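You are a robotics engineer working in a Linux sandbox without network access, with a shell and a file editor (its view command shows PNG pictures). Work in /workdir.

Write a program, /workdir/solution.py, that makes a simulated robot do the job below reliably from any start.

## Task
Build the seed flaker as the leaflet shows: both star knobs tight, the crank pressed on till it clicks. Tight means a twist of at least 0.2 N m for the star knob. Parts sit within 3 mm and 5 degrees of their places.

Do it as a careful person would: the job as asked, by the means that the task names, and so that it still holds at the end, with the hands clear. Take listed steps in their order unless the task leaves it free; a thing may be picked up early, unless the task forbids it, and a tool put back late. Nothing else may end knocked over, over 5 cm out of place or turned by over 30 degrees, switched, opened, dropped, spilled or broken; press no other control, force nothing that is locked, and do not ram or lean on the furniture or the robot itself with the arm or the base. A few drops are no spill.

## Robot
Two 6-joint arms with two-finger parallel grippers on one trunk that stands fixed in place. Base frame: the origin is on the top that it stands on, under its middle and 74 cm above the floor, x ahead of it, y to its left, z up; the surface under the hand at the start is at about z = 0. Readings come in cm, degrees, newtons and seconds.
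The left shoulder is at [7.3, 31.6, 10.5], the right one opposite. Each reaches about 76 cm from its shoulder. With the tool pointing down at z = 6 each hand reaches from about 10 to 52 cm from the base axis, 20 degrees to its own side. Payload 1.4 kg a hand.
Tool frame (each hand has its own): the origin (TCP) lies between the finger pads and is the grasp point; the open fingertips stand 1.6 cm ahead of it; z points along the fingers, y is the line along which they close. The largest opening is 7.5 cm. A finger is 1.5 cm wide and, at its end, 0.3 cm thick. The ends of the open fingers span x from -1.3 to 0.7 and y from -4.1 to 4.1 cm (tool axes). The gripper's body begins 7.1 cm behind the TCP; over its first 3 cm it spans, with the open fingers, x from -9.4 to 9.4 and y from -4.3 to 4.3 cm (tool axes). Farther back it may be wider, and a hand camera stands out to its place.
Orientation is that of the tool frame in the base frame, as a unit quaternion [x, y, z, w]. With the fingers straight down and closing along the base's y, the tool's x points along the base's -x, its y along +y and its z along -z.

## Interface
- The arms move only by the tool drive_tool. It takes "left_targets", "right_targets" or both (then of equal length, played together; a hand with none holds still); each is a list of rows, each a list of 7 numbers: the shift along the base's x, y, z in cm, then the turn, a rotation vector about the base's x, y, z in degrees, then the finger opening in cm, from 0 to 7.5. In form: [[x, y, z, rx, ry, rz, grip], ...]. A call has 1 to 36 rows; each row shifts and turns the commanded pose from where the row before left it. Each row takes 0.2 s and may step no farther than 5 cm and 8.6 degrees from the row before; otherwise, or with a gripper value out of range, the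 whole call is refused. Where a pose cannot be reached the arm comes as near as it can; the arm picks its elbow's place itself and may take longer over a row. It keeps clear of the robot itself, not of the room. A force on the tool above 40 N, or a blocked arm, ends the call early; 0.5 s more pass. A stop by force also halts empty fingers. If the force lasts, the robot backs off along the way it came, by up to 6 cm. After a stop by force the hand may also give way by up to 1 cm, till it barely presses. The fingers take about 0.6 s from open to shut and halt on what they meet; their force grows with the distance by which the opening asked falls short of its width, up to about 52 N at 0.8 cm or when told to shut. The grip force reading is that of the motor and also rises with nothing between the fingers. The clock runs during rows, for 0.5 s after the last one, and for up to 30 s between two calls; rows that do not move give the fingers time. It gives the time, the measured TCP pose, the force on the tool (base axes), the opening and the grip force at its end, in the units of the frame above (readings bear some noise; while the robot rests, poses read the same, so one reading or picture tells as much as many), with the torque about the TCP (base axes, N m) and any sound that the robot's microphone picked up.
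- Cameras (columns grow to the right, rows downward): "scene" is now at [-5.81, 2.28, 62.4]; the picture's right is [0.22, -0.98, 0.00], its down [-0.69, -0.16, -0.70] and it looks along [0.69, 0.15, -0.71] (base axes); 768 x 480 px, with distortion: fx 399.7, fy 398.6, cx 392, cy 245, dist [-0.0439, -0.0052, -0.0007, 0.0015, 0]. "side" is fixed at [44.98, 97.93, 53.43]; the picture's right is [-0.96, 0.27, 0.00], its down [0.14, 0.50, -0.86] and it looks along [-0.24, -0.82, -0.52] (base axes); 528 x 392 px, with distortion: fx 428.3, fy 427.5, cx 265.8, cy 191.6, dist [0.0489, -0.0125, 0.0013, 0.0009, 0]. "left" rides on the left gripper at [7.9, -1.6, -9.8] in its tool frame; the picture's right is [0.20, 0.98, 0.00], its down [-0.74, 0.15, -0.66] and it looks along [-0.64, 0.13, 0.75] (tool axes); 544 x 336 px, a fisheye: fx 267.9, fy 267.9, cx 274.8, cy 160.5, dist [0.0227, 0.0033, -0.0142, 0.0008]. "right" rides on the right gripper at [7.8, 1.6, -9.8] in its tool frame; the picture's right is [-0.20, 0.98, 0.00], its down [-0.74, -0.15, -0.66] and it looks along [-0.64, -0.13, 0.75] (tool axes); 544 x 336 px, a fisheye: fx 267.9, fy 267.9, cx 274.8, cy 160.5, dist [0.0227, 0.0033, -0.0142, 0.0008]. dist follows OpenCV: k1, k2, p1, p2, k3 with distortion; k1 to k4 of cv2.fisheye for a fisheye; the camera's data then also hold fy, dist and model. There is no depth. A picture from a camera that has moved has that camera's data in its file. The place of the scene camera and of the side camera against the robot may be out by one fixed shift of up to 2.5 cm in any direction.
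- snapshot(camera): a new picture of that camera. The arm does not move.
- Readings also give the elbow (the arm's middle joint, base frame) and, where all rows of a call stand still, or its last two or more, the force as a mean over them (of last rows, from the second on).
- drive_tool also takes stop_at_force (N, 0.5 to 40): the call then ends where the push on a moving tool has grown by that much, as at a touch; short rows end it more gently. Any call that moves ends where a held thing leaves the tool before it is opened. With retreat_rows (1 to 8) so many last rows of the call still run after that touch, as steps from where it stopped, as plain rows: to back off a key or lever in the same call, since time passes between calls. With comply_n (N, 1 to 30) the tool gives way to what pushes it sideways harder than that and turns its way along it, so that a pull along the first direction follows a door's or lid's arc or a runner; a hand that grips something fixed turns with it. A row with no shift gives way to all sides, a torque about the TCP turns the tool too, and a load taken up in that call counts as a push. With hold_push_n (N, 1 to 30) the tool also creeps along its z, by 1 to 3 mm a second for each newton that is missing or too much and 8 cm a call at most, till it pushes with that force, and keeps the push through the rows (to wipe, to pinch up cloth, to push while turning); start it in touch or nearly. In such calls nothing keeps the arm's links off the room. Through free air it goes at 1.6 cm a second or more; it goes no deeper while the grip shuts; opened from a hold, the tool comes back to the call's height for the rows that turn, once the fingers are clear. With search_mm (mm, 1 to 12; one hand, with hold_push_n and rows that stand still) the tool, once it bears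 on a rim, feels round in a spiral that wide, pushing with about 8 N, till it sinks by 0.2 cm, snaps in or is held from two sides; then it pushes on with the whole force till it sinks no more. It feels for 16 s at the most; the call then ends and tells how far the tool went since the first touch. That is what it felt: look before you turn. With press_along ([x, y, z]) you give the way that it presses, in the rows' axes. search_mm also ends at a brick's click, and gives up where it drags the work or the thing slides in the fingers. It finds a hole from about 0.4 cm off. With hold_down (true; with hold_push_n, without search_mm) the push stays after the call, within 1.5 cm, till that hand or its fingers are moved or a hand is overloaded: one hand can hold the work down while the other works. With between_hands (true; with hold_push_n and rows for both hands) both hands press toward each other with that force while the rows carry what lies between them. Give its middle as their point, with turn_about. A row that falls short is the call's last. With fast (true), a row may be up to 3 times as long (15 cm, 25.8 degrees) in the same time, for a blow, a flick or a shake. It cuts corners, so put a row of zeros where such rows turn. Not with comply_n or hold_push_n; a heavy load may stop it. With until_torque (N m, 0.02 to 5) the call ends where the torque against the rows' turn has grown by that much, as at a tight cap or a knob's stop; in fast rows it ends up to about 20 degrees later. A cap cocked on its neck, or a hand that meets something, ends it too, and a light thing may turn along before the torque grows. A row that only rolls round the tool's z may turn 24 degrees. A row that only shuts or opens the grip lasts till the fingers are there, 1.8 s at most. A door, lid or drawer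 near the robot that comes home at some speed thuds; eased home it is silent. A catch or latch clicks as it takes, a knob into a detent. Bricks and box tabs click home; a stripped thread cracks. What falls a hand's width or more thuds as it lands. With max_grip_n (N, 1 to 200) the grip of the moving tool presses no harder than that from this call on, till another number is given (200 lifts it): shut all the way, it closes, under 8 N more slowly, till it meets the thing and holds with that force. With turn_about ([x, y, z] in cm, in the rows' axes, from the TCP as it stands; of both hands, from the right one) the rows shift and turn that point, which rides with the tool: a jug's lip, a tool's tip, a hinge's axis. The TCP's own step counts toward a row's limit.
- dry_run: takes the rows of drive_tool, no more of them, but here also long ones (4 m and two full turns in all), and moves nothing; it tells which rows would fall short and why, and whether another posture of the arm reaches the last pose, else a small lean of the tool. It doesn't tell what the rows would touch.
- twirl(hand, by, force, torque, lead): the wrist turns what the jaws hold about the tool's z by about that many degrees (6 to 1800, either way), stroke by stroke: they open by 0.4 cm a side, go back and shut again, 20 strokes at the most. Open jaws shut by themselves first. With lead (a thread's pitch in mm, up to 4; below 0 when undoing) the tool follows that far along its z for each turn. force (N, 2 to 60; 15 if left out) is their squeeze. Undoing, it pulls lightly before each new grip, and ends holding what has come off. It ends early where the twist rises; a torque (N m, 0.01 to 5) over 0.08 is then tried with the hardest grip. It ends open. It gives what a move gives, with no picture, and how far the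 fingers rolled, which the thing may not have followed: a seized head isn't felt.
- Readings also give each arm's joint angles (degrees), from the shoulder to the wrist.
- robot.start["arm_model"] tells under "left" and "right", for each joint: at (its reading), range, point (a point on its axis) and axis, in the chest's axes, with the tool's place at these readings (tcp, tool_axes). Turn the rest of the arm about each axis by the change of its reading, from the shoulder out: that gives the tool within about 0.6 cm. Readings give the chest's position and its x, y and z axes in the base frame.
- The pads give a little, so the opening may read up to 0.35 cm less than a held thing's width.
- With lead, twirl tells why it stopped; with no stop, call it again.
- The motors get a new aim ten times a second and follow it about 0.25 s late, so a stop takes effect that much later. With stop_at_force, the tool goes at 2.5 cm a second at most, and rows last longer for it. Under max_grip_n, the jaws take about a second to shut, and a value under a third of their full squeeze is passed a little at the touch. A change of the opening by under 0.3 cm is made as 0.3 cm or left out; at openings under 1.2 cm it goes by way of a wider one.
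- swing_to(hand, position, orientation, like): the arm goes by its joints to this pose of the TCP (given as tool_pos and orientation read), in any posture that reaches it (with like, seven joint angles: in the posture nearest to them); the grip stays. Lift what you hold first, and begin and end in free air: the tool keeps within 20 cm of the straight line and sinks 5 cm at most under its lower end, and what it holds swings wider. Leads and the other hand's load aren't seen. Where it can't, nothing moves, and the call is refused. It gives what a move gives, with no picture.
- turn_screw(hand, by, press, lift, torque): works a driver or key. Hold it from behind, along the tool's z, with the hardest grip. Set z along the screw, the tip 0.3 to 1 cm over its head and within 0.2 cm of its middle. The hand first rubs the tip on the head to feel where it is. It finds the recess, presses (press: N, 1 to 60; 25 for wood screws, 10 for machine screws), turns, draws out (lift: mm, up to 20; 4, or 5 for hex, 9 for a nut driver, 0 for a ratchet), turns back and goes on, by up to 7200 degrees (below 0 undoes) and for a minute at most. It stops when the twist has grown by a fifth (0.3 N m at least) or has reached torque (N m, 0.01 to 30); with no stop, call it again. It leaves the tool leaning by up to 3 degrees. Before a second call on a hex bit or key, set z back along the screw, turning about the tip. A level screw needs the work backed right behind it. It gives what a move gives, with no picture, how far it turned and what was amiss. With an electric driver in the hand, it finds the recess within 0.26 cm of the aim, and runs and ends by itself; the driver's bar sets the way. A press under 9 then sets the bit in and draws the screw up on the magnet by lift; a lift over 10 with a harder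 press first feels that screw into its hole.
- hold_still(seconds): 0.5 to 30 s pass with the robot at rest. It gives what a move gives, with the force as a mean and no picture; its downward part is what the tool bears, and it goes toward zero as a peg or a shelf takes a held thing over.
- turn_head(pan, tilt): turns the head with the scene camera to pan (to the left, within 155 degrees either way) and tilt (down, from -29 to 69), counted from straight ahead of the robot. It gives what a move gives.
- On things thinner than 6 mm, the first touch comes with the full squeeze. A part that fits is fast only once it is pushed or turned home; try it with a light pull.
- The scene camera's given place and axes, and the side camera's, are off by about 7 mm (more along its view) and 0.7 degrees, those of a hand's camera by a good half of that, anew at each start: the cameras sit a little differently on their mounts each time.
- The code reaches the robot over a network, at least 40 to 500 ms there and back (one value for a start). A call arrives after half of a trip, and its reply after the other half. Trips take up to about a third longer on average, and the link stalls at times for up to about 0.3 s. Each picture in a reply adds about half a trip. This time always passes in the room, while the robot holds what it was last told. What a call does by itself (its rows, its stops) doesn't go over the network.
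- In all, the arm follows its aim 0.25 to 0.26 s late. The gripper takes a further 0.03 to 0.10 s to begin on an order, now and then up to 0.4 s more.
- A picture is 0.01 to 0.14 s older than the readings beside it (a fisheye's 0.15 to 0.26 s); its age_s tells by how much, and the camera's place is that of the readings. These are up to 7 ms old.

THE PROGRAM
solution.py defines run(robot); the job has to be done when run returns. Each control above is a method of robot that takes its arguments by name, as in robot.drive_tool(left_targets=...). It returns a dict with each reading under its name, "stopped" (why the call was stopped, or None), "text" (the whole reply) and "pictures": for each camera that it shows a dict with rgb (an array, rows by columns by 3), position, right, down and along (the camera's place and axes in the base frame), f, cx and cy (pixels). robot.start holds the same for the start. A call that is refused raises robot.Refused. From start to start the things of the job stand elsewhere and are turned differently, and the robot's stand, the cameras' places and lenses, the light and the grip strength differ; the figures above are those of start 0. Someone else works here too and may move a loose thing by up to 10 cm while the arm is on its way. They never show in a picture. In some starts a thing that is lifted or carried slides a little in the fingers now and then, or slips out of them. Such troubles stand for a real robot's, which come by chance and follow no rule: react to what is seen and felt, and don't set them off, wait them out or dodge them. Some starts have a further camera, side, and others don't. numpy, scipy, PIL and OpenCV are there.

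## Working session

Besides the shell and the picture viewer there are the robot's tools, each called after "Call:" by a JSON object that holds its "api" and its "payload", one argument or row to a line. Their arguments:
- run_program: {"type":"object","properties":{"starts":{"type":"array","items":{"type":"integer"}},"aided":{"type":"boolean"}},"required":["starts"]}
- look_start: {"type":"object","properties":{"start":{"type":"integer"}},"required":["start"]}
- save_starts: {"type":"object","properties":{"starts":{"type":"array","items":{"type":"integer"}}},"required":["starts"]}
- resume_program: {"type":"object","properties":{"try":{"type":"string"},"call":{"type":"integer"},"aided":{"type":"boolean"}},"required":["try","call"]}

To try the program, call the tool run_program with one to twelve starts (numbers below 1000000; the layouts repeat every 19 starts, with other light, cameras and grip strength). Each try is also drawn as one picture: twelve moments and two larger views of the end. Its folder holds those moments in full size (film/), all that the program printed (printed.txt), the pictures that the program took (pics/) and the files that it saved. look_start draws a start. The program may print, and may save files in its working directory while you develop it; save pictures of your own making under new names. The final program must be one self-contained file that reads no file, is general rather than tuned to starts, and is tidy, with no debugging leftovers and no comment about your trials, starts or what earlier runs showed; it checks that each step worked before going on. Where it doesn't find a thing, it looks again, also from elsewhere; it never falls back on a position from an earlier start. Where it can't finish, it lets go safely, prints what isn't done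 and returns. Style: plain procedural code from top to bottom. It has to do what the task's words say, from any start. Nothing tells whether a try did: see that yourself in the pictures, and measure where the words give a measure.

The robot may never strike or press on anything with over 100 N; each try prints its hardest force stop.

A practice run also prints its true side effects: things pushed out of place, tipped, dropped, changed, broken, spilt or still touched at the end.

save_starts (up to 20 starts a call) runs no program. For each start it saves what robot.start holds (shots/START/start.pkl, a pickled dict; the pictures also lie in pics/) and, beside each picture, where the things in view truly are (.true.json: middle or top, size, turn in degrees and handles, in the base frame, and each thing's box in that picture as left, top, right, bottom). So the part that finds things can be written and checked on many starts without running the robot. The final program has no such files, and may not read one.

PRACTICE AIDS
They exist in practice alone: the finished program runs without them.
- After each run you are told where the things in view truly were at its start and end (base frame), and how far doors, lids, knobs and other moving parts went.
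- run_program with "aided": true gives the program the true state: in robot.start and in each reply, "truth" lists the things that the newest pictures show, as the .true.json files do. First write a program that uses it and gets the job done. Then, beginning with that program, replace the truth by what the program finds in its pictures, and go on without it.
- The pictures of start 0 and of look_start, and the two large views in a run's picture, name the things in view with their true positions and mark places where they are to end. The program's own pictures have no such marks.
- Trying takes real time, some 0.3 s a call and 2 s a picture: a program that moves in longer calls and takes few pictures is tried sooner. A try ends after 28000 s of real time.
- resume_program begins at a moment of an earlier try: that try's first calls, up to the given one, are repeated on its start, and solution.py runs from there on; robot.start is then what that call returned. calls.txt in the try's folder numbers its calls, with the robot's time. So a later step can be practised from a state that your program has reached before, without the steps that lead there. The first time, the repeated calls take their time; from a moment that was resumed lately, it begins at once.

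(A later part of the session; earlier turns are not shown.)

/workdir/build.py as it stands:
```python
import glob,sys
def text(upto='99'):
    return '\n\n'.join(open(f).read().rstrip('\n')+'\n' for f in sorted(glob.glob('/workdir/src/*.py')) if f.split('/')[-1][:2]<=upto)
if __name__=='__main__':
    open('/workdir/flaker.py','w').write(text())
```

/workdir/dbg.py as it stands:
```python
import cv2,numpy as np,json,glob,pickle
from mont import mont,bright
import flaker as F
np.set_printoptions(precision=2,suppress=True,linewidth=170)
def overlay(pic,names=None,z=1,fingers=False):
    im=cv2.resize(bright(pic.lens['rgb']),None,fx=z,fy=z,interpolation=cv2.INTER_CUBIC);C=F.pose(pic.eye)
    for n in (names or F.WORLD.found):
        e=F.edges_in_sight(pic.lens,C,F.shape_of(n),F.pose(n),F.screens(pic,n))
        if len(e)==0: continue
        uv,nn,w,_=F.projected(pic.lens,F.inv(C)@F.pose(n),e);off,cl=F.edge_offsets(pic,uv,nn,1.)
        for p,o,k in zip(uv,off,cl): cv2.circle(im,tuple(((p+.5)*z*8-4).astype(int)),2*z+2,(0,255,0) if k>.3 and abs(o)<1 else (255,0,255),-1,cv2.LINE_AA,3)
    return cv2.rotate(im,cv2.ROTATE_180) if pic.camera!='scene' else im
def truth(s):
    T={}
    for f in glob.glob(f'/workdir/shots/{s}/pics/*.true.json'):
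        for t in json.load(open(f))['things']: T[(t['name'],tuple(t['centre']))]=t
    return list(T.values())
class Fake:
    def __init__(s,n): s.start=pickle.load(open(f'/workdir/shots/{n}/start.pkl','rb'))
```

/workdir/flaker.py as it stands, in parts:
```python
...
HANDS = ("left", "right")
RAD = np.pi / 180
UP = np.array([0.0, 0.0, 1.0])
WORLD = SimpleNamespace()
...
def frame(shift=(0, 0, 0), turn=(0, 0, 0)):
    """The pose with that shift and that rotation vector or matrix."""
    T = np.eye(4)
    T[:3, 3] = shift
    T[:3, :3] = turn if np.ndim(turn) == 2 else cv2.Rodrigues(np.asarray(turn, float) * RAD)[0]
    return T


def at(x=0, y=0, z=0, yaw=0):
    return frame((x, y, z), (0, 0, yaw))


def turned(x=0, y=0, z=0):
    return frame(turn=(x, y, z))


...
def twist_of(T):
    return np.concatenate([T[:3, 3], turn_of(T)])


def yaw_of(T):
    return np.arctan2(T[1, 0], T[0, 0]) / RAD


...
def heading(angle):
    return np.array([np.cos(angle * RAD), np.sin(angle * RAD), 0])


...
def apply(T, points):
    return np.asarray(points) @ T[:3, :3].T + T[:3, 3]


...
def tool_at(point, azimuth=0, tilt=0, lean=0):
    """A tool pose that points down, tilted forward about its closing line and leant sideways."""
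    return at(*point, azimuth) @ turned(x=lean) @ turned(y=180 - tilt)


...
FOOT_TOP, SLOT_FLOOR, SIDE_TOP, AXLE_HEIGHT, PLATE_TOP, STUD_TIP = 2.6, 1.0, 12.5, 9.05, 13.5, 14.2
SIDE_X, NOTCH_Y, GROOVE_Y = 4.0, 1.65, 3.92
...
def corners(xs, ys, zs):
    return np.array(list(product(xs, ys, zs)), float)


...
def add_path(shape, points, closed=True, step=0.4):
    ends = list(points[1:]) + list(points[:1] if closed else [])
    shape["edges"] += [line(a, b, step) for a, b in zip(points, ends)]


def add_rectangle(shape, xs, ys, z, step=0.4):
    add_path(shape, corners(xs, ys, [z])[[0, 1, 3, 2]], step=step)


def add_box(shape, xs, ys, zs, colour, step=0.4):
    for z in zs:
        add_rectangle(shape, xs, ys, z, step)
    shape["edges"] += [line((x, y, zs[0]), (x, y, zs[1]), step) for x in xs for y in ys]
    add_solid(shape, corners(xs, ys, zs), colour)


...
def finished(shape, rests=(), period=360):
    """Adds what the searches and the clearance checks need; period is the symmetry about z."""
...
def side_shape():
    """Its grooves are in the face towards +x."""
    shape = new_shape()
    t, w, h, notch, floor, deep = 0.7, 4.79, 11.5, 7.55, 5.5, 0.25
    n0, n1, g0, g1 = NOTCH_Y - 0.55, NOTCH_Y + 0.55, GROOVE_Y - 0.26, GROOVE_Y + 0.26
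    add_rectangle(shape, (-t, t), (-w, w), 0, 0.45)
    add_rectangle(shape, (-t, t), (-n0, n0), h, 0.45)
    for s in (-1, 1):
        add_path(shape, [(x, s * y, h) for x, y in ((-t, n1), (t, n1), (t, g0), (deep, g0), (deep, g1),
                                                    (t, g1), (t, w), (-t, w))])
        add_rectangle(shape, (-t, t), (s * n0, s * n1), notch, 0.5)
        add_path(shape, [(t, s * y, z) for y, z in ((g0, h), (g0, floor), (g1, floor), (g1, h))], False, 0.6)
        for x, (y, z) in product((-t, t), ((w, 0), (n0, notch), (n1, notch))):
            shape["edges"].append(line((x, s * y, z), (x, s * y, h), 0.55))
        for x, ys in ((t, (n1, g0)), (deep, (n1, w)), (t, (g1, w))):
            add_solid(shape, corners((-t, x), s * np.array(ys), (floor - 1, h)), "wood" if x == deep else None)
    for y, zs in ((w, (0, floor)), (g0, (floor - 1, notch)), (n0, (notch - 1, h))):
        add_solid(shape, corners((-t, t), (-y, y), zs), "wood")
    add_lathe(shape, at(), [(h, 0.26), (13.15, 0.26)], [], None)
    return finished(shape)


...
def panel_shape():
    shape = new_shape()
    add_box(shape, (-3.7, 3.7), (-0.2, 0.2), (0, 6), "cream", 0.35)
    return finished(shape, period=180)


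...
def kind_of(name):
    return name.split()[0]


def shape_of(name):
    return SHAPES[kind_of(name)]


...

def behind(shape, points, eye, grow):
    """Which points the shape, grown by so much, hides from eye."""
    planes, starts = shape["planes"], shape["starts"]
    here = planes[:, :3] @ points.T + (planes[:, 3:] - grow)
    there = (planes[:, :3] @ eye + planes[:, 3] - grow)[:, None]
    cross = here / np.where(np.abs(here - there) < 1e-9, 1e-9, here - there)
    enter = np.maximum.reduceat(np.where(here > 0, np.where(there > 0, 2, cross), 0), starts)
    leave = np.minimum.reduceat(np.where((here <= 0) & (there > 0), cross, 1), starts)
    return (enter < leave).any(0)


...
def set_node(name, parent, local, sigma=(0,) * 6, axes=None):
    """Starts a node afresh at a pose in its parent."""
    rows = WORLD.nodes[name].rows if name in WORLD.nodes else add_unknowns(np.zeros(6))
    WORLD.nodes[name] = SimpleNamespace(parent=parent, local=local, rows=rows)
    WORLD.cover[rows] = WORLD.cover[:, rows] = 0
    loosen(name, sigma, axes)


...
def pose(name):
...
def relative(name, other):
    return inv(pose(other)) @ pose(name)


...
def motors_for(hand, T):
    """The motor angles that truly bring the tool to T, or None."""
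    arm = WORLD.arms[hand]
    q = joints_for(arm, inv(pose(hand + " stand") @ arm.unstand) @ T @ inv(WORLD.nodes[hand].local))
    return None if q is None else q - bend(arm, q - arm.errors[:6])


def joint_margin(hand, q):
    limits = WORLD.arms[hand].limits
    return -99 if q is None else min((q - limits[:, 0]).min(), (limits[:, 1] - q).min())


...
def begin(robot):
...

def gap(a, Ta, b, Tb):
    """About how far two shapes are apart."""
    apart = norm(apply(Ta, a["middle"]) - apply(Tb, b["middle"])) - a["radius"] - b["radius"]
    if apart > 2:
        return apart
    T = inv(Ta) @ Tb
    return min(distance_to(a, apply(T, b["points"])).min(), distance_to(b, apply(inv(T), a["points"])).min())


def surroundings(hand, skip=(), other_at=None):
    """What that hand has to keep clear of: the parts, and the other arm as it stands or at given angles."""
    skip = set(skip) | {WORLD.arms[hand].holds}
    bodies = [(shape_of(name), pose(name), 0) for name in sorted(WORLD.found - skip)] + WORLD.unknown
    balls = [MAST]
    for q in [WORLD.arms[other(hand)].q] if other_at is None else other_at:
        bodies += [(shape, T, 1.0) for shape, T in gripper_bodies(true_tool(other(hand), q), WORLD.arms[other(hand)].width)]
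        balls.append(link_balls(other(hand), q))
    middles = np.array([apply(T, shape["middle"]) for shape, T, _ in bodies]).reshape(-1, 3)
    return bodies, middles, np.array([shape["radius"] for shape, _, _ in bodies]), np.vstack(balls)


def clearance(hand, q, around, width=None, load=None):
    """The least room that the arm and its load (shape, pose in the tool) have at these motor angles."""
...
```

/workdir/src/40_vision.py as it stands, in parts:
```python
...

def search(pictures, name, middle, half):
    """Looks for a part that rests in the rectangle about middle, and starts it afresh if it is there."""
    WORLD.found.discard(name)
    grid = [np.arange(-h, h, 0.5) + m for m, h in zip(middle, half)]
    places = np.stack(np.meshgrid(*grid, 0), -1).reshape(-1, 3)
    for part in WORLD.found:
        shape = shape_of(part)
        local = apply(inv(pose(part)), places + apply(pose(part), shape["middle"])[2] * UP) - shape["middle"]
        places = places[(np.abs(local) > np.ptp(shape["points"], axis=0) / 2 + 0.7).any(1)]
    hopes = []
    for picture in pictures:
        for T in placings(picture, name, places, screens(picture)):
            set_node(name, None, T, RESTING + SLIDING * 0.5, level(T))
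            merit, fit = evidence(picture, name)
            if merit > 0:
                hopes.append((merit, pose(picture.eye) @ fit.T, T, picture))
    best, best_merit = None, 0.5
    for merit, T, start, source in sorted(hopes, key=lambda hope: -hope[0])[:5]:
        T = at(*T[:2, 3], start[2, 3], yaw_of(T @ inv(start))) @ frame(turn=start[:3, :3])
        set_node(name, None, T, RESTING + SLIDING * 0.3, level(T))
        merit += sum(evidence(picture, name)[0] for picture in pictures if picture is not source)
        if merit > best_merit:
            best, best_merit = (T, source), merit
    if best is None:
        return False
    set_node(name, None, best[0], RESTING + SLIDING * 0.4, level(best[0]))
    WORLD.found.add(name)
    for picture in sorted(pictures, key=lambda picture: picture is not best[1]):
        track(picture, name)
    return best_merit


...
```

View /workdir/v/m.png

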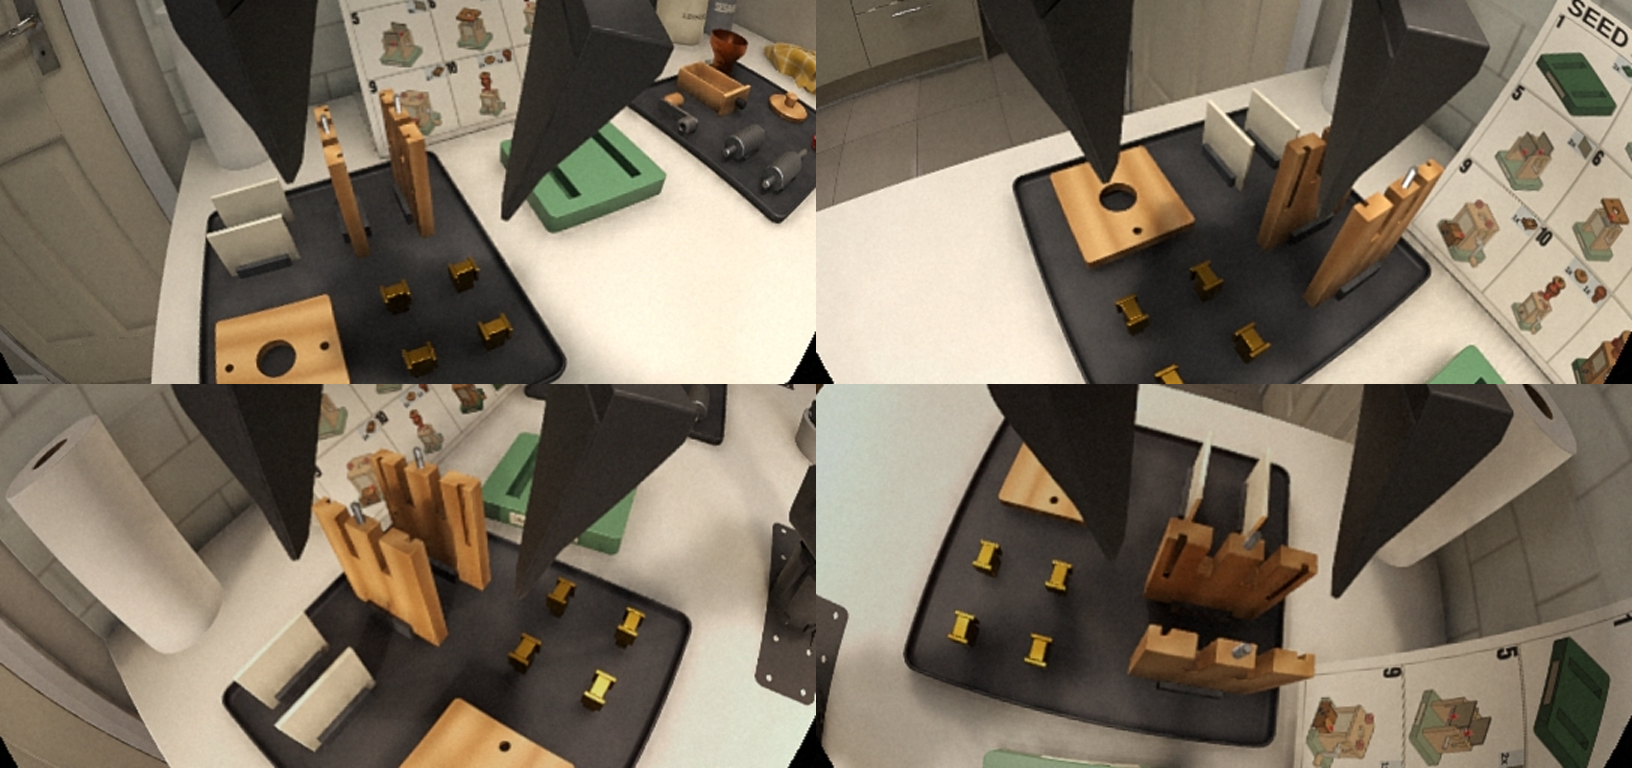

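```bash
cd /workdir; python3 - <<'E'
p='src/20_shapes.py';s=open(p).read()
s=s.replace('''    add_box(shape, (-3.7, 3.7), (-0.2, 0.2), (0, 6), "cream", 0.35)
    return finished(shape, period=180)''','''    add_box(shape, (-3.7, 3.7), (-0.2, 0.2), (0, 6), "cream", 0.35)
    shape["edges"] = [rows[(rows[:, 2] > 0) | (np.abs(rows[:, 0]) > 2.4)] for rows in shape["edges"]]
    return finished(shape, period=180)''')
s=s.replace('''    add_rectangle(shape, (-t, t), (-w, w), 0, 0.45)
    add_rectangle(shape, (-t, t), (-n0, n0), h, 0.45)
    for s in (-1, 1):
''','''    add_rectangle(shape, (-t, t), (-n0, n0), h, 0.45)
    for s in (-1, 1):
        add_path(shape, [(-t, s * 2.4, 0), (-t, s * w, 0), (t, s * w, 0), (t, s * 2.4, 0)], False, 0.35)
''')
open(p,'w').write(s)
p='src/40_vision.py';s=open(p).read()
s=s.replace('''            if merit > 0:
                hopes.append((merit, pose(picture.eye) @ fit.T, T, picture))
    best, best_merit = None, 0.5
    for merit, T, start, source in sorted(hopes, key=lambda hope: -hope[0])[:5]:
        T = at(*T[:2, 3], start[2, 3], yaw_of(T @ inv(start))) @ frame(turn=start[:3, :3])
        set_node''','''            if merit > 0:
                seen = pose(picture.eye) @ fit.T
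                hopes.append((merit, at(*seen[:2, 3], T[2, 3], yaw_of(seen @ inv(T))) @ frame(turn=T[:3, :3]), picture))
    best, best_merit, tried = None, 0.5, []
    for merit, T, source in sorted(hopes, key=lambda hope: -hope[0]):
        if (len(tried) > 5 or any(norm(twist_of(inv(T) @ before) / (1, 1, 1, 15, 15, 15)) < 0.4 for before in tried)
                or any(gap(shape_of(name), T, shape_of(part), pose(part)) < 0 or
                       norm(apply(T, shape_of(name)["middle"]) - middle_of(part)) < 2.2 for part in WORLD.found)):
            continue
        tried.append(T)
        set_node''')
s=s.replace('''def search(pictures, name, middle, half):''','''def middle_of(name):
    return apply(pose(name), shape_of(name)["middle"])


def search(pictures, name, middle, half):''')
s=s.replace('places + apply(pose(part), shape["middle"])[2] * UP)','places + middle_of(part)[2] * UP)')
open(p,'w').write(s)
p='src/50_motion.py';s=open(p).read()
a=s.index('def gap(');b=s.index('def surroundings')
g=s[a:b];s=s[:a]+s[b:]
open(p,'w').write(s)
p='src/20_shapes.py';s=open(p).read()
s=s.replace('def behind(',g+'def behind(')
open(p,'w').write(s)
E
cat > src/70_places.py <<'E'
# ----------------------------------------------------------------------------- grasps and places

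def pinches(point, azimuth, width, spare, tilts, best=20):
    """Grasps from above whose pads meet at point; spare is how much wider the fingers open for them."""
    return [SimpleNamespace(T=tool_at(point, azimuth + turn, tilt) @ at(z=-1), width=width, spare=spare,
                            cost=abs(tilt - best) / 10) for turn, tilt in product((0, 180), tilts)]


def all_round(grasps, turns):
    return [SimpleNamespace(**{**vars(grasp), "T": at(yaw=turn) @ grasp.T}) for grasp, turn in product(grasps, turns)]


CLOCK = range(0, 360, 30)
GRASPS = {"foot": pinches((0, 0, 2.05), 90, 6.48, 1.0, (0, 10, 20, 30), 10),
          "side": pinches((0, 0, 9.6), 90, 1.4, 2.2, (0, 10, 20, 30), 10),
          "long": pinches((0, 0, 0.2), 0, 3.18, 1.6, (10, 20, 30)),
          "short": pinches((0, 0, 0.2), 0, 3.18, 1.6, (10, 20, 30)),
          "block": pinches((0, 0, 2.35), 90, 2.06, 1.6, (0, 10, 20, 30), 10),
          "panel": pinches((0, 0, 5.2), 0, 0.4, 2.2, (10, 20, 30, 40)),
          "top": all_round(pinches((3.3, 0, 0.7), 90, 3.8, 1.2, (10, 20, 30))
                           + pinches((0, 3.1, 0.7), 0, 3.4, 1.2, (10, 20, 30)), (0, 180)),
          "knob": all_round(pinches((0, 0, 0.95), 0, 2.55, 2.0, (0,), 0), CLOCK[:6]),
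          "crank": pinches((1.8, 2.8, 0.3), 90, 0.49, 1.6, (0, 15, 30)),
          "drawer": pinches((0, 2.3, 2.6), 90, 6.4, 1.1, (30, 40), 40),
          "hopper": all_round(pinches((0, 3.4, 6.3), 0, 0.3, 2.2, (10, 20, 30, 40)), CLOCK),
          "lid": all_round(pinches((0, 0, 2.4), 0, 1.82, 2.2, (10, 20, 30, 40)), CLOCK[:6])}


def place(seats, holders, feelers, entry, slack=0.04, hover=0.25, way=UP, spare=1.0, short=0.0):
    """Where a part belongs.

    seats: its equally good poses in the foot's frame. holders: the parts that take it.
    feelers: its points that have to go in first, and slack: how far aside they may be.
    It comes in against way, goes in from entry on, waits hover before that and is let go short of its seat,
    by opening the fingers by spare.
    """
    return SimpleNamespace(seats=seats, holders=holders, feelers=np.array(feelers, float), entry=entry, slack=slack,
                           hover=hover, way=np.array(way, float), spare=spare, short=short)


def turns_of(seat, turns=(0, 180)):
    return [seat @ at(yaw=turn) for turn in turns]


def places_of_parts():
    sides, axle, middle = ["side 1", "side 2"], [(-SIDE_X, 0, 0), (SIDE_X, 0, 0)], [(0, 0, 0)]
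    places = {"short roller": place(turns_of(at(0, NOTCH_Y, AXLE_HEIGHT)), sides, axle, 3.92, 0.07, 1.4),
              "long roller": place([at(0, -NOTCH_Y, AXLE_HEIGHT) @ turned(x=45)], sides, axle, 3.92, 0.07, 1.4, spare=0.4),
              "top": place(turns_of(at(z=SIDE_TOP)), sides, axle, STUD_TIP - SIDE_TOP, 0.06, spare=0.8),
              "crank": place([at(6.5, -NOTCH_Y, AXLE_HEIGHT) @ turned(x=-turn) for turn in range(0, 181, 30)],
                             ["long roller"], middle, 1.5, way=(1, 0, 0)),
              "drawer": place([at(0, -4.8, FOOT_TOP)], sides, corners((-3.2, 3.2), [9.58], [0]), 9.58, 0.07, 0.4,
                              (0, -1, 0), 0.8, 4.2),
              "hopper": place(turns_of(at(z=SIDE_TOP), CLOCK), ["top"], middle, 1.0, 0.06),
              "lid": place(turns_of(at(z=SIDE_TOP + 7 - 0.69), CLOCK), ["hopper"], middle, 0.69, 0.06)}
    for i, s in ((1, -1), (2, 1)):
        side = f"side {i}"
        places[side] = place([at(s * SIDE_X, 0, SLOT_FLOOR, 90 + 90 * s)], ["foot"],
                             corners((-0.7, 0.7), (-4.8, 4.8), [0]), FOOT_TOP - SLOT_FLOOR)
        places[f"panel {i}"] = place(turns_of(at(0, -s * GROOVE_Y, 6.5)), sides, corners((-3.7, 3.7), [0], [0]), 6.0)
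        places[f"knob {i}"] = place(turns_of(at(s * SIDE_X, 0, PLATE_TOP), CLOCK), [side], middle, STUD_TIP - PLATE_TOP)
        for j, y in ((i, NOTCH_Y), (i + 2, -NOTCH_Y)):
            places[f"block {j}"] = place(turns_of(at(s * SIDE_X, y, SIDE_TOP - 3)), [side],
                                         corners((-0.7, 0.7), (-0.5, 0.5), [0]), 3.0, spare=0.8)
    return places


PLACES = places_of_parts()


def seat_pose(name, seat):
    """Where that seat truly is, by the poses of the parts that make it up."""
    holders, points = PLACES[name].holders, apply(seat, PLACES[name].feelers)
    nearest = [min(holders, key=lambda holder: norm(WORLD.seats[holder][:3, 3] - point)) for point in points]
    mates = np.array([apply(relative(holder, "foot") @ inv(WORLD.seats[holder]), point)
                      for holder, point in zip(nearest, points)])
    arms = (points - points.mean(0)) * (1, 1, 0)
    yaw = np.cross(arms, mates - points)[:, 2].sum() / ((arms ** 2).sum() + 1e-6) / RAD
    return pose("foot") @ at(*mates.mean(0), yaw) @ frame(-points.mean(0)) @ seat


def outward(name, distance):
    """The shift that draws a part so far out of its seat."""
    return frame(pose("foot")[:3, :3] @ PLACES[name].way * distance)


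def retreat(tool, distance):
    """The shift that draws open fingers off a part, as steeply upward as they allow."""
    way = UP - tool[2, 1] * tool[:3, 1]
    return frame(way / norm(way) * distance) if tool[2, 2] < -0.5 else frame(-tool[:3, 2] * distance)


def ease(hand, tools):
    """How comfortable the least comfortable of these tool poses is for the arm; below zero if it won't do."""
    worst = 9
    for tool in tools:
        q = motors_for(hand, tool)
        if joint_margin(hand, q) < 3:
            return -1
        worst = min(worst, min(joint_margin(hand, q), 15) / 5 + min(q[2], 60) / 20 - norm(tool[:2, 3] - WORLD.arms[hand].points[0, :2]) / 25 + 3)
    return worst


def carries(name, start, goals, hands=HANDS):
    """The ways, best first, in which a hand can take a part from start to one of the goals.

    A goal is the poses that the part goes through there, the one where it is let go first.
    """
    options, spare = [], PLACES[name].spare if name in PLACES else 1.0
    for hand, grasp in product(hands, GRASPS[kind_of(name)]):
        tool = start @ grasp.T
        taking = ease(hand, [tool, at(z=5) @ tool]) if tool[2, 2] < -0.4 else -1
        for i, goal in enumerate(goals if taking > 0 else ()):
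            tools = [T @ grasp.T for T in goal]
            putting = ease(hand, tools + [retreat(tools[0], 3) @ tools[0]]) if tools[0][2, 2] < 0.1 else -1
            if putting > 0:
                options.append((grasp.cost - 0.5 * taking - putting, hand, grasp, i))
    arounds, clear = {hand: surroundings(hand, [name], []) for hand in hands}, {}
    for _, hand, grasp, i in sorted(options, key=lambda option: option[0]):
        if (hand, id(grasp)) not in clear:
            clear[hand, id(grasp)] = clearance(hand, motors_for(hand, start @ grasp.T), arounds[hand], grasp.width + grasp.spare) > 0.15
        if clear[hand, id(grasp)] and all(
                clearance(hand, motors_for(hand, T @ grasp.T), arounds[hand], grasp.width + min(spare, grasp.spare)) > 0.02
                for T in goals[i]):
            yield hand, grasp, i


def seat_goals(name):
    spot = PLACES[name]
    return [[outward(name, out) @ seat_pose(name, seat) for out in (spot.short, spot.entry + spot.hover + 2.7)]
            for seat in spot.seats]
E
python3 build.py; cat > plan_test.py <<'E'
import dbg,flaker as F,numpy as np,time,sys
from flaker import *
def setup(s):
    begin(dbg.Fake(s));T=dbg.truth(s);cnt={}
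    WORLD.seats={'foot':at()}
    for t in T:
        n=t['name'];k={'flaker foot':'foot','flaker side':'side','guard panel':'panel','bearing block':'block','flaker top':'top','seed hopper':'hopper','hopper lid':'lid','flake drawer':'drawer','star knob':'knob'}.get(n,n)
        x,y,_=t['centre'];z=t['foot_top_z'][0];yaw=t['yaw']
        if 'roller' in k: P=at(x,y+(1.4 if 'long' in k else 0),2,-90)
        elif k=='drawer': P=at(x,y,.4,yaw)@at(y=-3.7)
        else: P=at(x,y,z,yaw)
        if k in('side','panel','block','knob'): cnt[k]=cnt.get(k,0)+1;k+=' %d'%cnt[k]
        set_node(k,None,P);WORLD.found.add(k)
    set_node('knob 2',None,at(y=-6.5)@pose('knob 1'));set_node('crank',None,at(0,13.5)@pose('drawer')@at(z=1.08)@at(-.4,0));WORLD.found|={'knob 2','crank'}
ORDER=["side 1","side 2","short roller","long roller","block 1","block 2","block 3","block 4","panel 1","panel 2","top","knob 1","knob 2","crank","drawer","hopper","lid"]
if __name__=='__main__':
  for s,r,a,dy in eval(sys.argv[1]):
    setup(s);set_node('foot',None,at(*(np.array([6,30,0])+r*heading(a)),a+dy));out=[]
    for n in ORDER:
        if n not in WORLD.found: out.append(n+' missing');WORLD.seats[n]=PLACES[n].seats[0];set_node(n,'foot',WORLD.seats[n]);continue
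        G=seat_goals(n);o=next(carries(n,pose(n),G),None);rel=''
        if o is None:
            rel='*';o=next((o for y in range(0,360,45) for o in carries(n,at(15,5,pose(n)[2,3]-.4,y),G)),None)
        i=0
        if o:
            h,g,i=o;qs=[motors_for(h,T@g.T) for T in G[i]]
            out.append('%s%s:%s t%.0f m%.0f'%(n[:3],rel,h[0],np.arccos(-g.T[2,2])/RAD,min(joint_margin(h,q) for q in qs)))
        else: out.append(n+' NO')
        WORLD.seats[n]=PLACES[n].seats[i];set_node(n,'foot',WORLD.seats[n])
    print(s,r,a,dy,'|'.join(out))
E
time python3 plan_test.py "[(0,r,-28,dy) for r in (22,25,28) for dy in (-105,-90,-75,-60)]"
```

```text
0 22 -28 -105 sid:l t20 m20|sid:l t20 m20|short roller NO|lon*:l t10 m22|blo:l t20 m15|blo:l t20 m16|blo:l t20 m13|blo:l t20 m13|pan*:r t40 m25|panel 2 NO|top:l t20 m14|knob 1 NO|knob 2 NO|cra*:r t30 m29|drawer NO|hop:r t40 m16|lid:l t40 m17
0 22 -28 -90 sid:l t20 m21|sid:l t20 m21|short roller NO|lon*:l t10 m20|blo:l t20 m16|blo:l t20 m16|blo:l t20 m14|blo:l t20 m14|pan*:r t40 m27|pan*:r t40 m22|top:l t20 m15|knob 1 NO|knob 2 NO|cra*:l t0 m17|drawer NO|hop:r t40 m15|lid:l t40 m19
0 22 -28 -75 sid:l t20 m20|sid:l t20 m20|short roller NO|long roller NO|blo:l t20 m16|blo:l t20 m15|blo:l t20 m13|blo:l t20 m13|pan*:r t40 m20|pan*:r t40 m27|top:l t20 m14|knob 1 NO|knob 2 NO|cra*:l t0 m16|drawer NO|hop:r t40 m16|lid:l t40 m17
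0 22 -28 -60 sid:l t20 m18|sid:l t20 m18|sho:l t20 m6|long roller NO|blo:l t20 m14|blo:l t20 m13|blo:l t20 m11|blo:l t20 m11|panel 1 NO|pan*:r t40 m25|top:l t20 m12|knob 1 NO|knob 2 NO|cra:r t30 m20|drawer NO|hop:r t40 m15|lid:l t40 m19
0 25 -28 -105 sid:l t20 m22|sid:l t20 m22|short roller NO|lon*:l t20 m20|blo:l t20 m16|blo:l t20 m17|blo:l t20 m15|blo:l t20 m15|pan*:r t40 m27|panel 2 NO|top:l t20 m16|knob 1 NO|knob 2 NO|cra*:r t30 m28|drawer NO|hop:r t40 m17|lid:l t40 m20
0 25 -28 -90 sid:l t20 m23|sid:l t20 m23|short roller NO|lon*:l t20 m20|blo:l t20 m17|blo:l t20 m17|blo:l t20 m16|blo:l t20 m16|pan*:r t40 m27|pan*:r t40 m25|top:l t20 m17|knob 1 NO|knob 2 NO|cra*:l t0 m16|drawer NO|hop:r t40 m16|lid:l t40 m22
0 25 -28 -75 sid:l t20 m22|sid:l t20 m22|short roller NO|long roller NO|blo:l t20 m17|blo:l t20 m16|blo:l t20 m15|blo:l t20 m15|pan*:r t40 m19|pan*:r t40 m27|top:l t20 m16|knob 1 NO|knob 2 NO|cra*:l t0 m15|drawer NO|hop:r t40 m17|lid:l t40 m20
0 25 -28 -60 sid:l t20 m20|sid:l t20 m19|sho:l t20 m7|long roller NO|blo:l t20 m15|blo:l t20 m14|blo:l t20 m13|blo:l t20 m12|pan:l t40 m3|pan:l t40 m3|top:l t20 m14|knob 1 NO|knob 2 NO|cra:r t30 m23|drawer NO|hop:r t40 m16|lid:l t40 m22
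0 28 -28 -105 sid:l t20 m22|sid:l t20 m24|short roller NO|lon*:l t20 m22|blo:l t20 m17|blo:l t20 m18|blo:l t20 m16|blo:l t20 m17|pan*:r t40 m27|pan*:r t40 m14|top:l t20 m17|knob 1 NO|knob 2 NO|cra*:r t0 m27|drawer NO|hop:r t40 m18|lid:l t40 m23
0 28 -28 -90 sid:l t20 m24|sid:l t20 m24|short roller NO|lon*:l t20 m22|blo:l t20 m18|blo:l t20 m18|blo:l t20 m17|blo:l t20 m17|pan*:r t40 m26|pan*:r t40 m26|top:l t20 m18|knob 1 NO|knob 2 NO|cra*:l t0 m14|drawer NO|hop:r t40 m15|lid:l t40 m25
0 28 -28 -75 sid:l t20 m23|sid:l t20 m22|short roller NO|lon*:l t10 m8|blo:l t20 m18|blo:l t20 m17|blo:l t20 m17|blo:l t20 m16|pan*:r t40 m15|pan*:r t40 m27|top:l t20 m16|knob 1 NO|knob 2 NO|cra:r t30 m13|drawer NO|hop:r t40 m18|lid:l t40 m23
0 28 -28 -60 sid:l t20 m22|sid:l t20 m20|sho:l t20 m7|long roller NO|blo:l t20 m16|blo:l t20 m14|blo:l t20 m15|blo:l t20 m13|pan:l t40 m5|pan:l t30 m4|top:l t20 m15|knob 1 NO|knob 2 NO|cra:r t30 m25|dra:l t40 m26|hop:r t40 m15|lid:l t40 m25
real	0m28.492s
user	0m28.268s
sys	0m0.116s
```

```bash
cd /workdir; python3 - <<'E'
p='src/70_places.py';s=open(p).read()
s=s.replace('''    places = {"short roller": place(turns_of(at(0, NOTCH_Y, AXLE_HEIGHT)), sides, axle, 3.92, 0.07, 1.4),
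              "long roller": place([at(0, -NOTCH_Y, AXLE_HEIGHT) @ turned(x=45)], sides, axle, 3.92, 0.07, 1.4, spare=0.4),''',
'''    rear = [seat for lean in (0, 15) for seat in turns_of(at(0, NOTCH_Y, AXLE_HEIGHT) @ turned(x=lean))]
    front = [at(0, -NOTCH_Y, AXLE_HEIGHT) @ turned(x=lean) for lean in (40, 48)]
    places = {"short roller": place(rear, sides, axle, 3.92, 0.07, 1.4),
              "long roller": place(front, sides, axle, 3.92, 0.07, 1.4, spare=0.4),''')
s=s.replace('spot.entry + spot.hover + 2.7','spot.entry + 1.5').replace('pinches((0, 0, 5.2), 0, 0.4','pinches((0, 0, 4.7), 0, 0.4')
open(p,'w').write(s)
E
python3 build.py; time python3 plan_test.py "[(0,r,-28,dy) for r in (24,28) for dy in (-65,-55,-45,-35)]"
```

```text
0 24 -28 -65 sid:l t20 m23|sid:l t20 m23|sho:l t20 m25|long roller NO|blo:l t10 m10|blo:l t20 m18|blo:l t20 m16|blo:l t20 m16|pan:l t30 m3|pan*:r t40 m32|top:l t20 m18|knob 1 NO|knob 2 NO|cra:r t30 m18|drawer NO|hop:r t40 m23|lid:l t40 m24
0 24 -28 -55 sid:l t20 m22|sid:l t20 m21|sho:l t20 m27|long roller NO|blo:l t20 m17|blo:l t20 m16|blo:l t20 m14|blo:l t20 m14|pan:l t20 m5|pan:l t30 m8|top:l t20 m16|knob 1 NO|knob 2 NO|cra:r t30 m25|dra:l t40 m17|hop:r t40 m19|lid:l t40 m24
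0 24 -28 -45 sid:l t20 m19|sid:l t20 m19|sho:l t20 m28|long roller NO|blo:l t20 m15|blo:l t20 m14|blo:l t20 m12|blo:l t10 m7|pan:l t30 m12|pan:l t30 m14|top:l t20 m13|knob 1 NO|knob 2 NO|cra*:l t0 m14|dra:l t40 m9|hop:r t40 m23|lid:l t40 m22
0 24 -28 -35 sid:l t20 m16|sid:l t20 m16|sho:l t20 m28|long roller NO|blo:l t10 m7|blo:l t10 m6|blo:l t10 m5|blo:l t10 m5|pan:l t30 m16|pan:l t30 m18|top:l t20 m16|knob 1 NO|knob 2 NO|cra:r t30 m35|drawer NO|hop:r t40 m23|lid:l t40 m24
0 28 -28 -65 sid:l t20 m26|sid:l t20 m24|sho:l t20 m28|long roller NO|blo:l t10 m10|blo:l t20 m18|blo:l t10 m10|blo:l t20 m18|pan:l t30 m4|pan:l t30 m6|top:l t20 m20|knob 1 NO|knob 2 NO|cra:r t30 m22|drawer NO|hop:r t40 m22|lid:l t40 m28
0 28 -28 -55 sid:l t20 m24|sid:l t20 m22|sho:l t20 m30|long roller NO|blo:l t20 m19|blo:l t20 m16|blo:l t20 m17|blo:l t20 m15|pan:l t20 m5|pan:l t30 m12|top:l t20 m18|knob 1 NO|knob 2 NO|cra:r t30 m28|dra:l t40 m29|hop:r t40 m22|lid:l t40 m28
0 28 -28 -45 sid:l t20 m21|sid:l t20 m19|sho:l t10 m23|long roller NO|blo:l t20 m16|blo:l t20 m14|blo:l t20 m14|blo:l t20 m13|pan:l t30 m14|pan:l t30 m17|top:l t20 m15|knob 1 NO|knob 2 NO|cra:r t30 m33|drawer NO|hop:r t40 m25|lid:l t40 m26
0 28 -28 -35 sid:l t20 m18|sid:l t20 m16|sho:l t10 m22|long roller NO|blo:l t20 m14|blo:l t20 m11|blo:l t10 m7|blo:l t10 m5|pan:l t20 m10|pan:l t30 m21|top:l t20 m18|knob 1 NO|knob 2 NO|cra:r t30 m36|drawer NO|hop:r t40 m22|lid:l t40 m28
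real	0m23.125s
user	0m22.573s
sys	0m0.096s
```

```bash
cd /workdir; cat > t8.py <<'E'
from plan_test import *
setup(0);set_node('foot',None,at(*(np.array([6,30,0])+26*heading(-28)),-28-50))
def show(n,hands=('left',)):
    G=seat_goals(n)
    for h in hands:
      for g in GRASPS[kind_of(n)][:6]:
        q0=motors_for(h,pose(n)@g.T);ar=surroundings(h,[n],[])
        for goal in G[:2]:
            qs=[motors_for(h,T@g.T) for T in goal]
            print(n,h,'pick %.0f %.2f'%(joint_margin(h,q0),clearance(h,q0,ar,g.width+g.spare) if q0 is not None else -9),[(q,round(clearance(h,q,ar,g.width+min(g.spare,PLACES[n].spare)),2)) for q in qs if q is not None])
for n in ORDER:
    if n in('long roller','knob 1','drawer'): show(n)
    WORLD.seats[n]=PLACES[n].seats[0];set_node(n,'foot',WORLD.seats[n])
E
python3 t8.py | sed 's/array//g;s/np.float64//g' | cut -c1-200
```

```text
long roller left pick 35 1.52 [(([ 58.14, -24.69, 138.15,  38.45, 122.44, -31.38]), (-0.68)), (([ 58.14, -25.78, 126.36,  51.32, 122.44, -31.38]), (-1.55))]
long roller left pick 35 1.52 [(([ 63.48, -25.41, 142.92,  33.  , 131.68, -29.86]), (-2.27)), (([ 63.48, -27.48, 131.51,  46.45, 131.68, -29.86]), (-1.78))]
long roller left pick 47 0.75 [(([ 54.22, -35.68, 145.1 ,  31.35, 114.51, -39.61]), (-0.69)), (([ 54.22, -35.89, 132.84,  43.82, 114.51, -39.61]), (-1.55))]
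long roller left pick 47 0.75 [(([ 60.41, -37.54, 150.4 ,  25.15, 124.22, -39.52]), (-2.3)), (([ 60.41, -38.62, 138.4 ,  38.23, 124.22, -39.52]), (-2.01))]
long roller left pick 60 -0.45 [(([ 47.44, -46.07, 151.22,  26.19, 103.01, -47.39]), (-0.86)), (([ 47.44, -45.22, 138.66,  37.91, 103.01, -47.39]), (-1.72))]
long roller left pick 60 -0.45 [(([ 54.28, -49.53, 156.77,  20.17, 112.84, -48.34]), (-2.48)), (([ 54.28, -49.18, 144.36,  32.23, 112.84, -48.34]), (-2.29))]
long roller left pick -30 1.45 [(([ 55.19, -24.73, 136.49,  60.37, 130.6 , 158.44]), (-1.55)), (([ 55.19, -25.43, 124.52,  73.04, 130.6 , 158.44]), (-2.16))]
long roller left pick -30 1.45 [(([ 61.21, -24.57, 140.49,  58.81, 138.66, 165.9 ]), (-1.8)), (([ 61.21, -26.22, 128.95,  71.99, 138.66, 165.9 ]), (-1.51))]
long roller left pick -33 1.44 [(([ 58.66, -12.4 , 128.59,  72.16, 133.09, 171.83]), (-1.1)), (([ 58.66, -14.  , 117.34,  84.98, 133.09, 171.83]), (-1.97))]
long roller left pick -33 1.44 [(([  63.83,  -10.97,  132.  ,   72.04,  139.54, -178.56]), (-2.47)), (([  63.83,  -13.62,  121.41,   85.25,  139.54, -178.56]), (-1.52))]
long roller left pick -37 1.39 [(([  60.33,   -0.72,  120.76,   83.57,  133.02, -176.6 ]), (-0.8)), (([  60.33,   -3.06,  110.43,   96.21,  133.02, -176.6 ]), (-1.67))]
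long roller left pick -37 1.39 [(([  64.66,    1.19,  123.8 ,   84.08,  137.86, -166.04]), (-2.42)), (([  64.66,   -2.18,  114.28,   96.93,  137.86, -166.04]), (-1.6))]
knob 1 left pick -99 -9.00 [(([ 28.68,  -2.25,  98.71,  82.11,  90.  , -49.32]), (0.37)), (([ 28.68,  -1.55,  92.99,  87.14,  90.  , -49.32]), (1.38))]
knob 1 left pick -99 -9.00 [(([ 24.77,   0.64,  95.82,  82.1 ,  90.  , -23.23]), (0.36)), (([ 24.77,   1.34,  90.06,  87.17,  90.  , -23.23]), (1.37))]
knob 1 left pick -99 -9.00 [(([ 24.77,   0.64,  95.82,  82.1 ,  90.  , -23.23]), (0.36)), (([ 24.77,   1.34,  90.06,  87.17,  90.  , -23.23]), (1.37))]
knob 1 left pick -99 -9.00 [(([20.16,  1.54, 94.89, 82.13, 90.  ,  2.16]), (0.36)), (([20.16,  2.24, 89.11, 87.22, 90.  ,  2.16]), (1.42))]
knob 1 left pick -99 -9.00 [(([20.16,  1.54, 94.89, 82.13, 90.  ,  2.16]), (0.36)), (([20.16,  2.24, 89.11, 87.22, 90.  ,  2.16]), (1.42))]
knob 1 left pick -99 -9.00 [(([15.61,  0.28, 96.19, 82.09, 90.  , 27.61]), (0.36)), (([15.61,  0.98, 90.43, 87.16, 90.  , 27.61]), (1.39))]
knob 1 left pick -99 -9.00 [(([15.61,  0.28, 96.19, 82.09, 90.  , 27.61]), (0.36)), (([15.61,  0.98, 90.43, 87.16, 90.  , 27.61]), (1.39))]
knob 1 left pick -99 -9.00 [(([11.91, -2.91, 99.35, 82.13, 90.  , 53.91]), (0.34)), (([11.91, -2.21, 93.63, 87.16, 90.  , 53.91]), (1.24))]
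knob 1 left pick -99 -9.00 [(([11.91, -2.91, 99.35, 82.13, 90.  , 53.91]), (0.34)), (([11.91, -2.21, 93.63, 87.16, 90.  , 53.91]), (1.24))]
knob 1 left pick -99 -9.00 [(([  9.95,  -7.41, 103.48,  82.51,  90.  ,  81.95]), (0.36)), (([ 9.95, -6.69, 97.79, 87.48, 90.  , 81.95]), (1.34))]
knob 1 left pick -5 0.77 [(([  9.95,  -7.41, 103.48,  82.51,  90.  ,  81.95]), (0.36)), (([ 9.95, -6.69, 97.79, 87.48, 90.  , 81.95]), (1.34))]
knob 1 left pick -5 0.77 [(([ 10.68, -12.23, 107.47,  83.34,  90.  , 112.68]), (0.36)), (([ 10.68, -11.44, 101.79,  88.24,  90.  , 112.68]), (1.39))]
drawer left pick 24 2.18 [(([ 51.82, -22.2 , 136.45,  50.08, 116.66,  60.41]), (-0.21)), (([ 73.41, -23.22, 136.63,  62.71, 119.89,  84.7 ]), (1.05))]
drawer left pick 42 2.14 [(([ 60.52, -24.33, 140.33,  48.5 , 127.81,  67.65]), (0.25)), (([ 83.51, -20.11, 137.48,  66.08, 129.78,  97.17]), (1.39))]
drawer left pick -99 -9.00 [(([  30.54,    2.83,  116.68,   82.29,   70.24, -141.53]), (-2.96)), (([  43.85,   -8.5 ,  127.04,   78.27,   65.56, -128.07]), (-3.16))]
drawer left pick -99 -9.00 [(([  26.29,   11.17,  111.35,   89.64,   66.53, -148.83]), (-2.2)), (([  37.46,   -0.51,  123.74,   84.29,   60.76, -138.15]), (-3.12))]
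```

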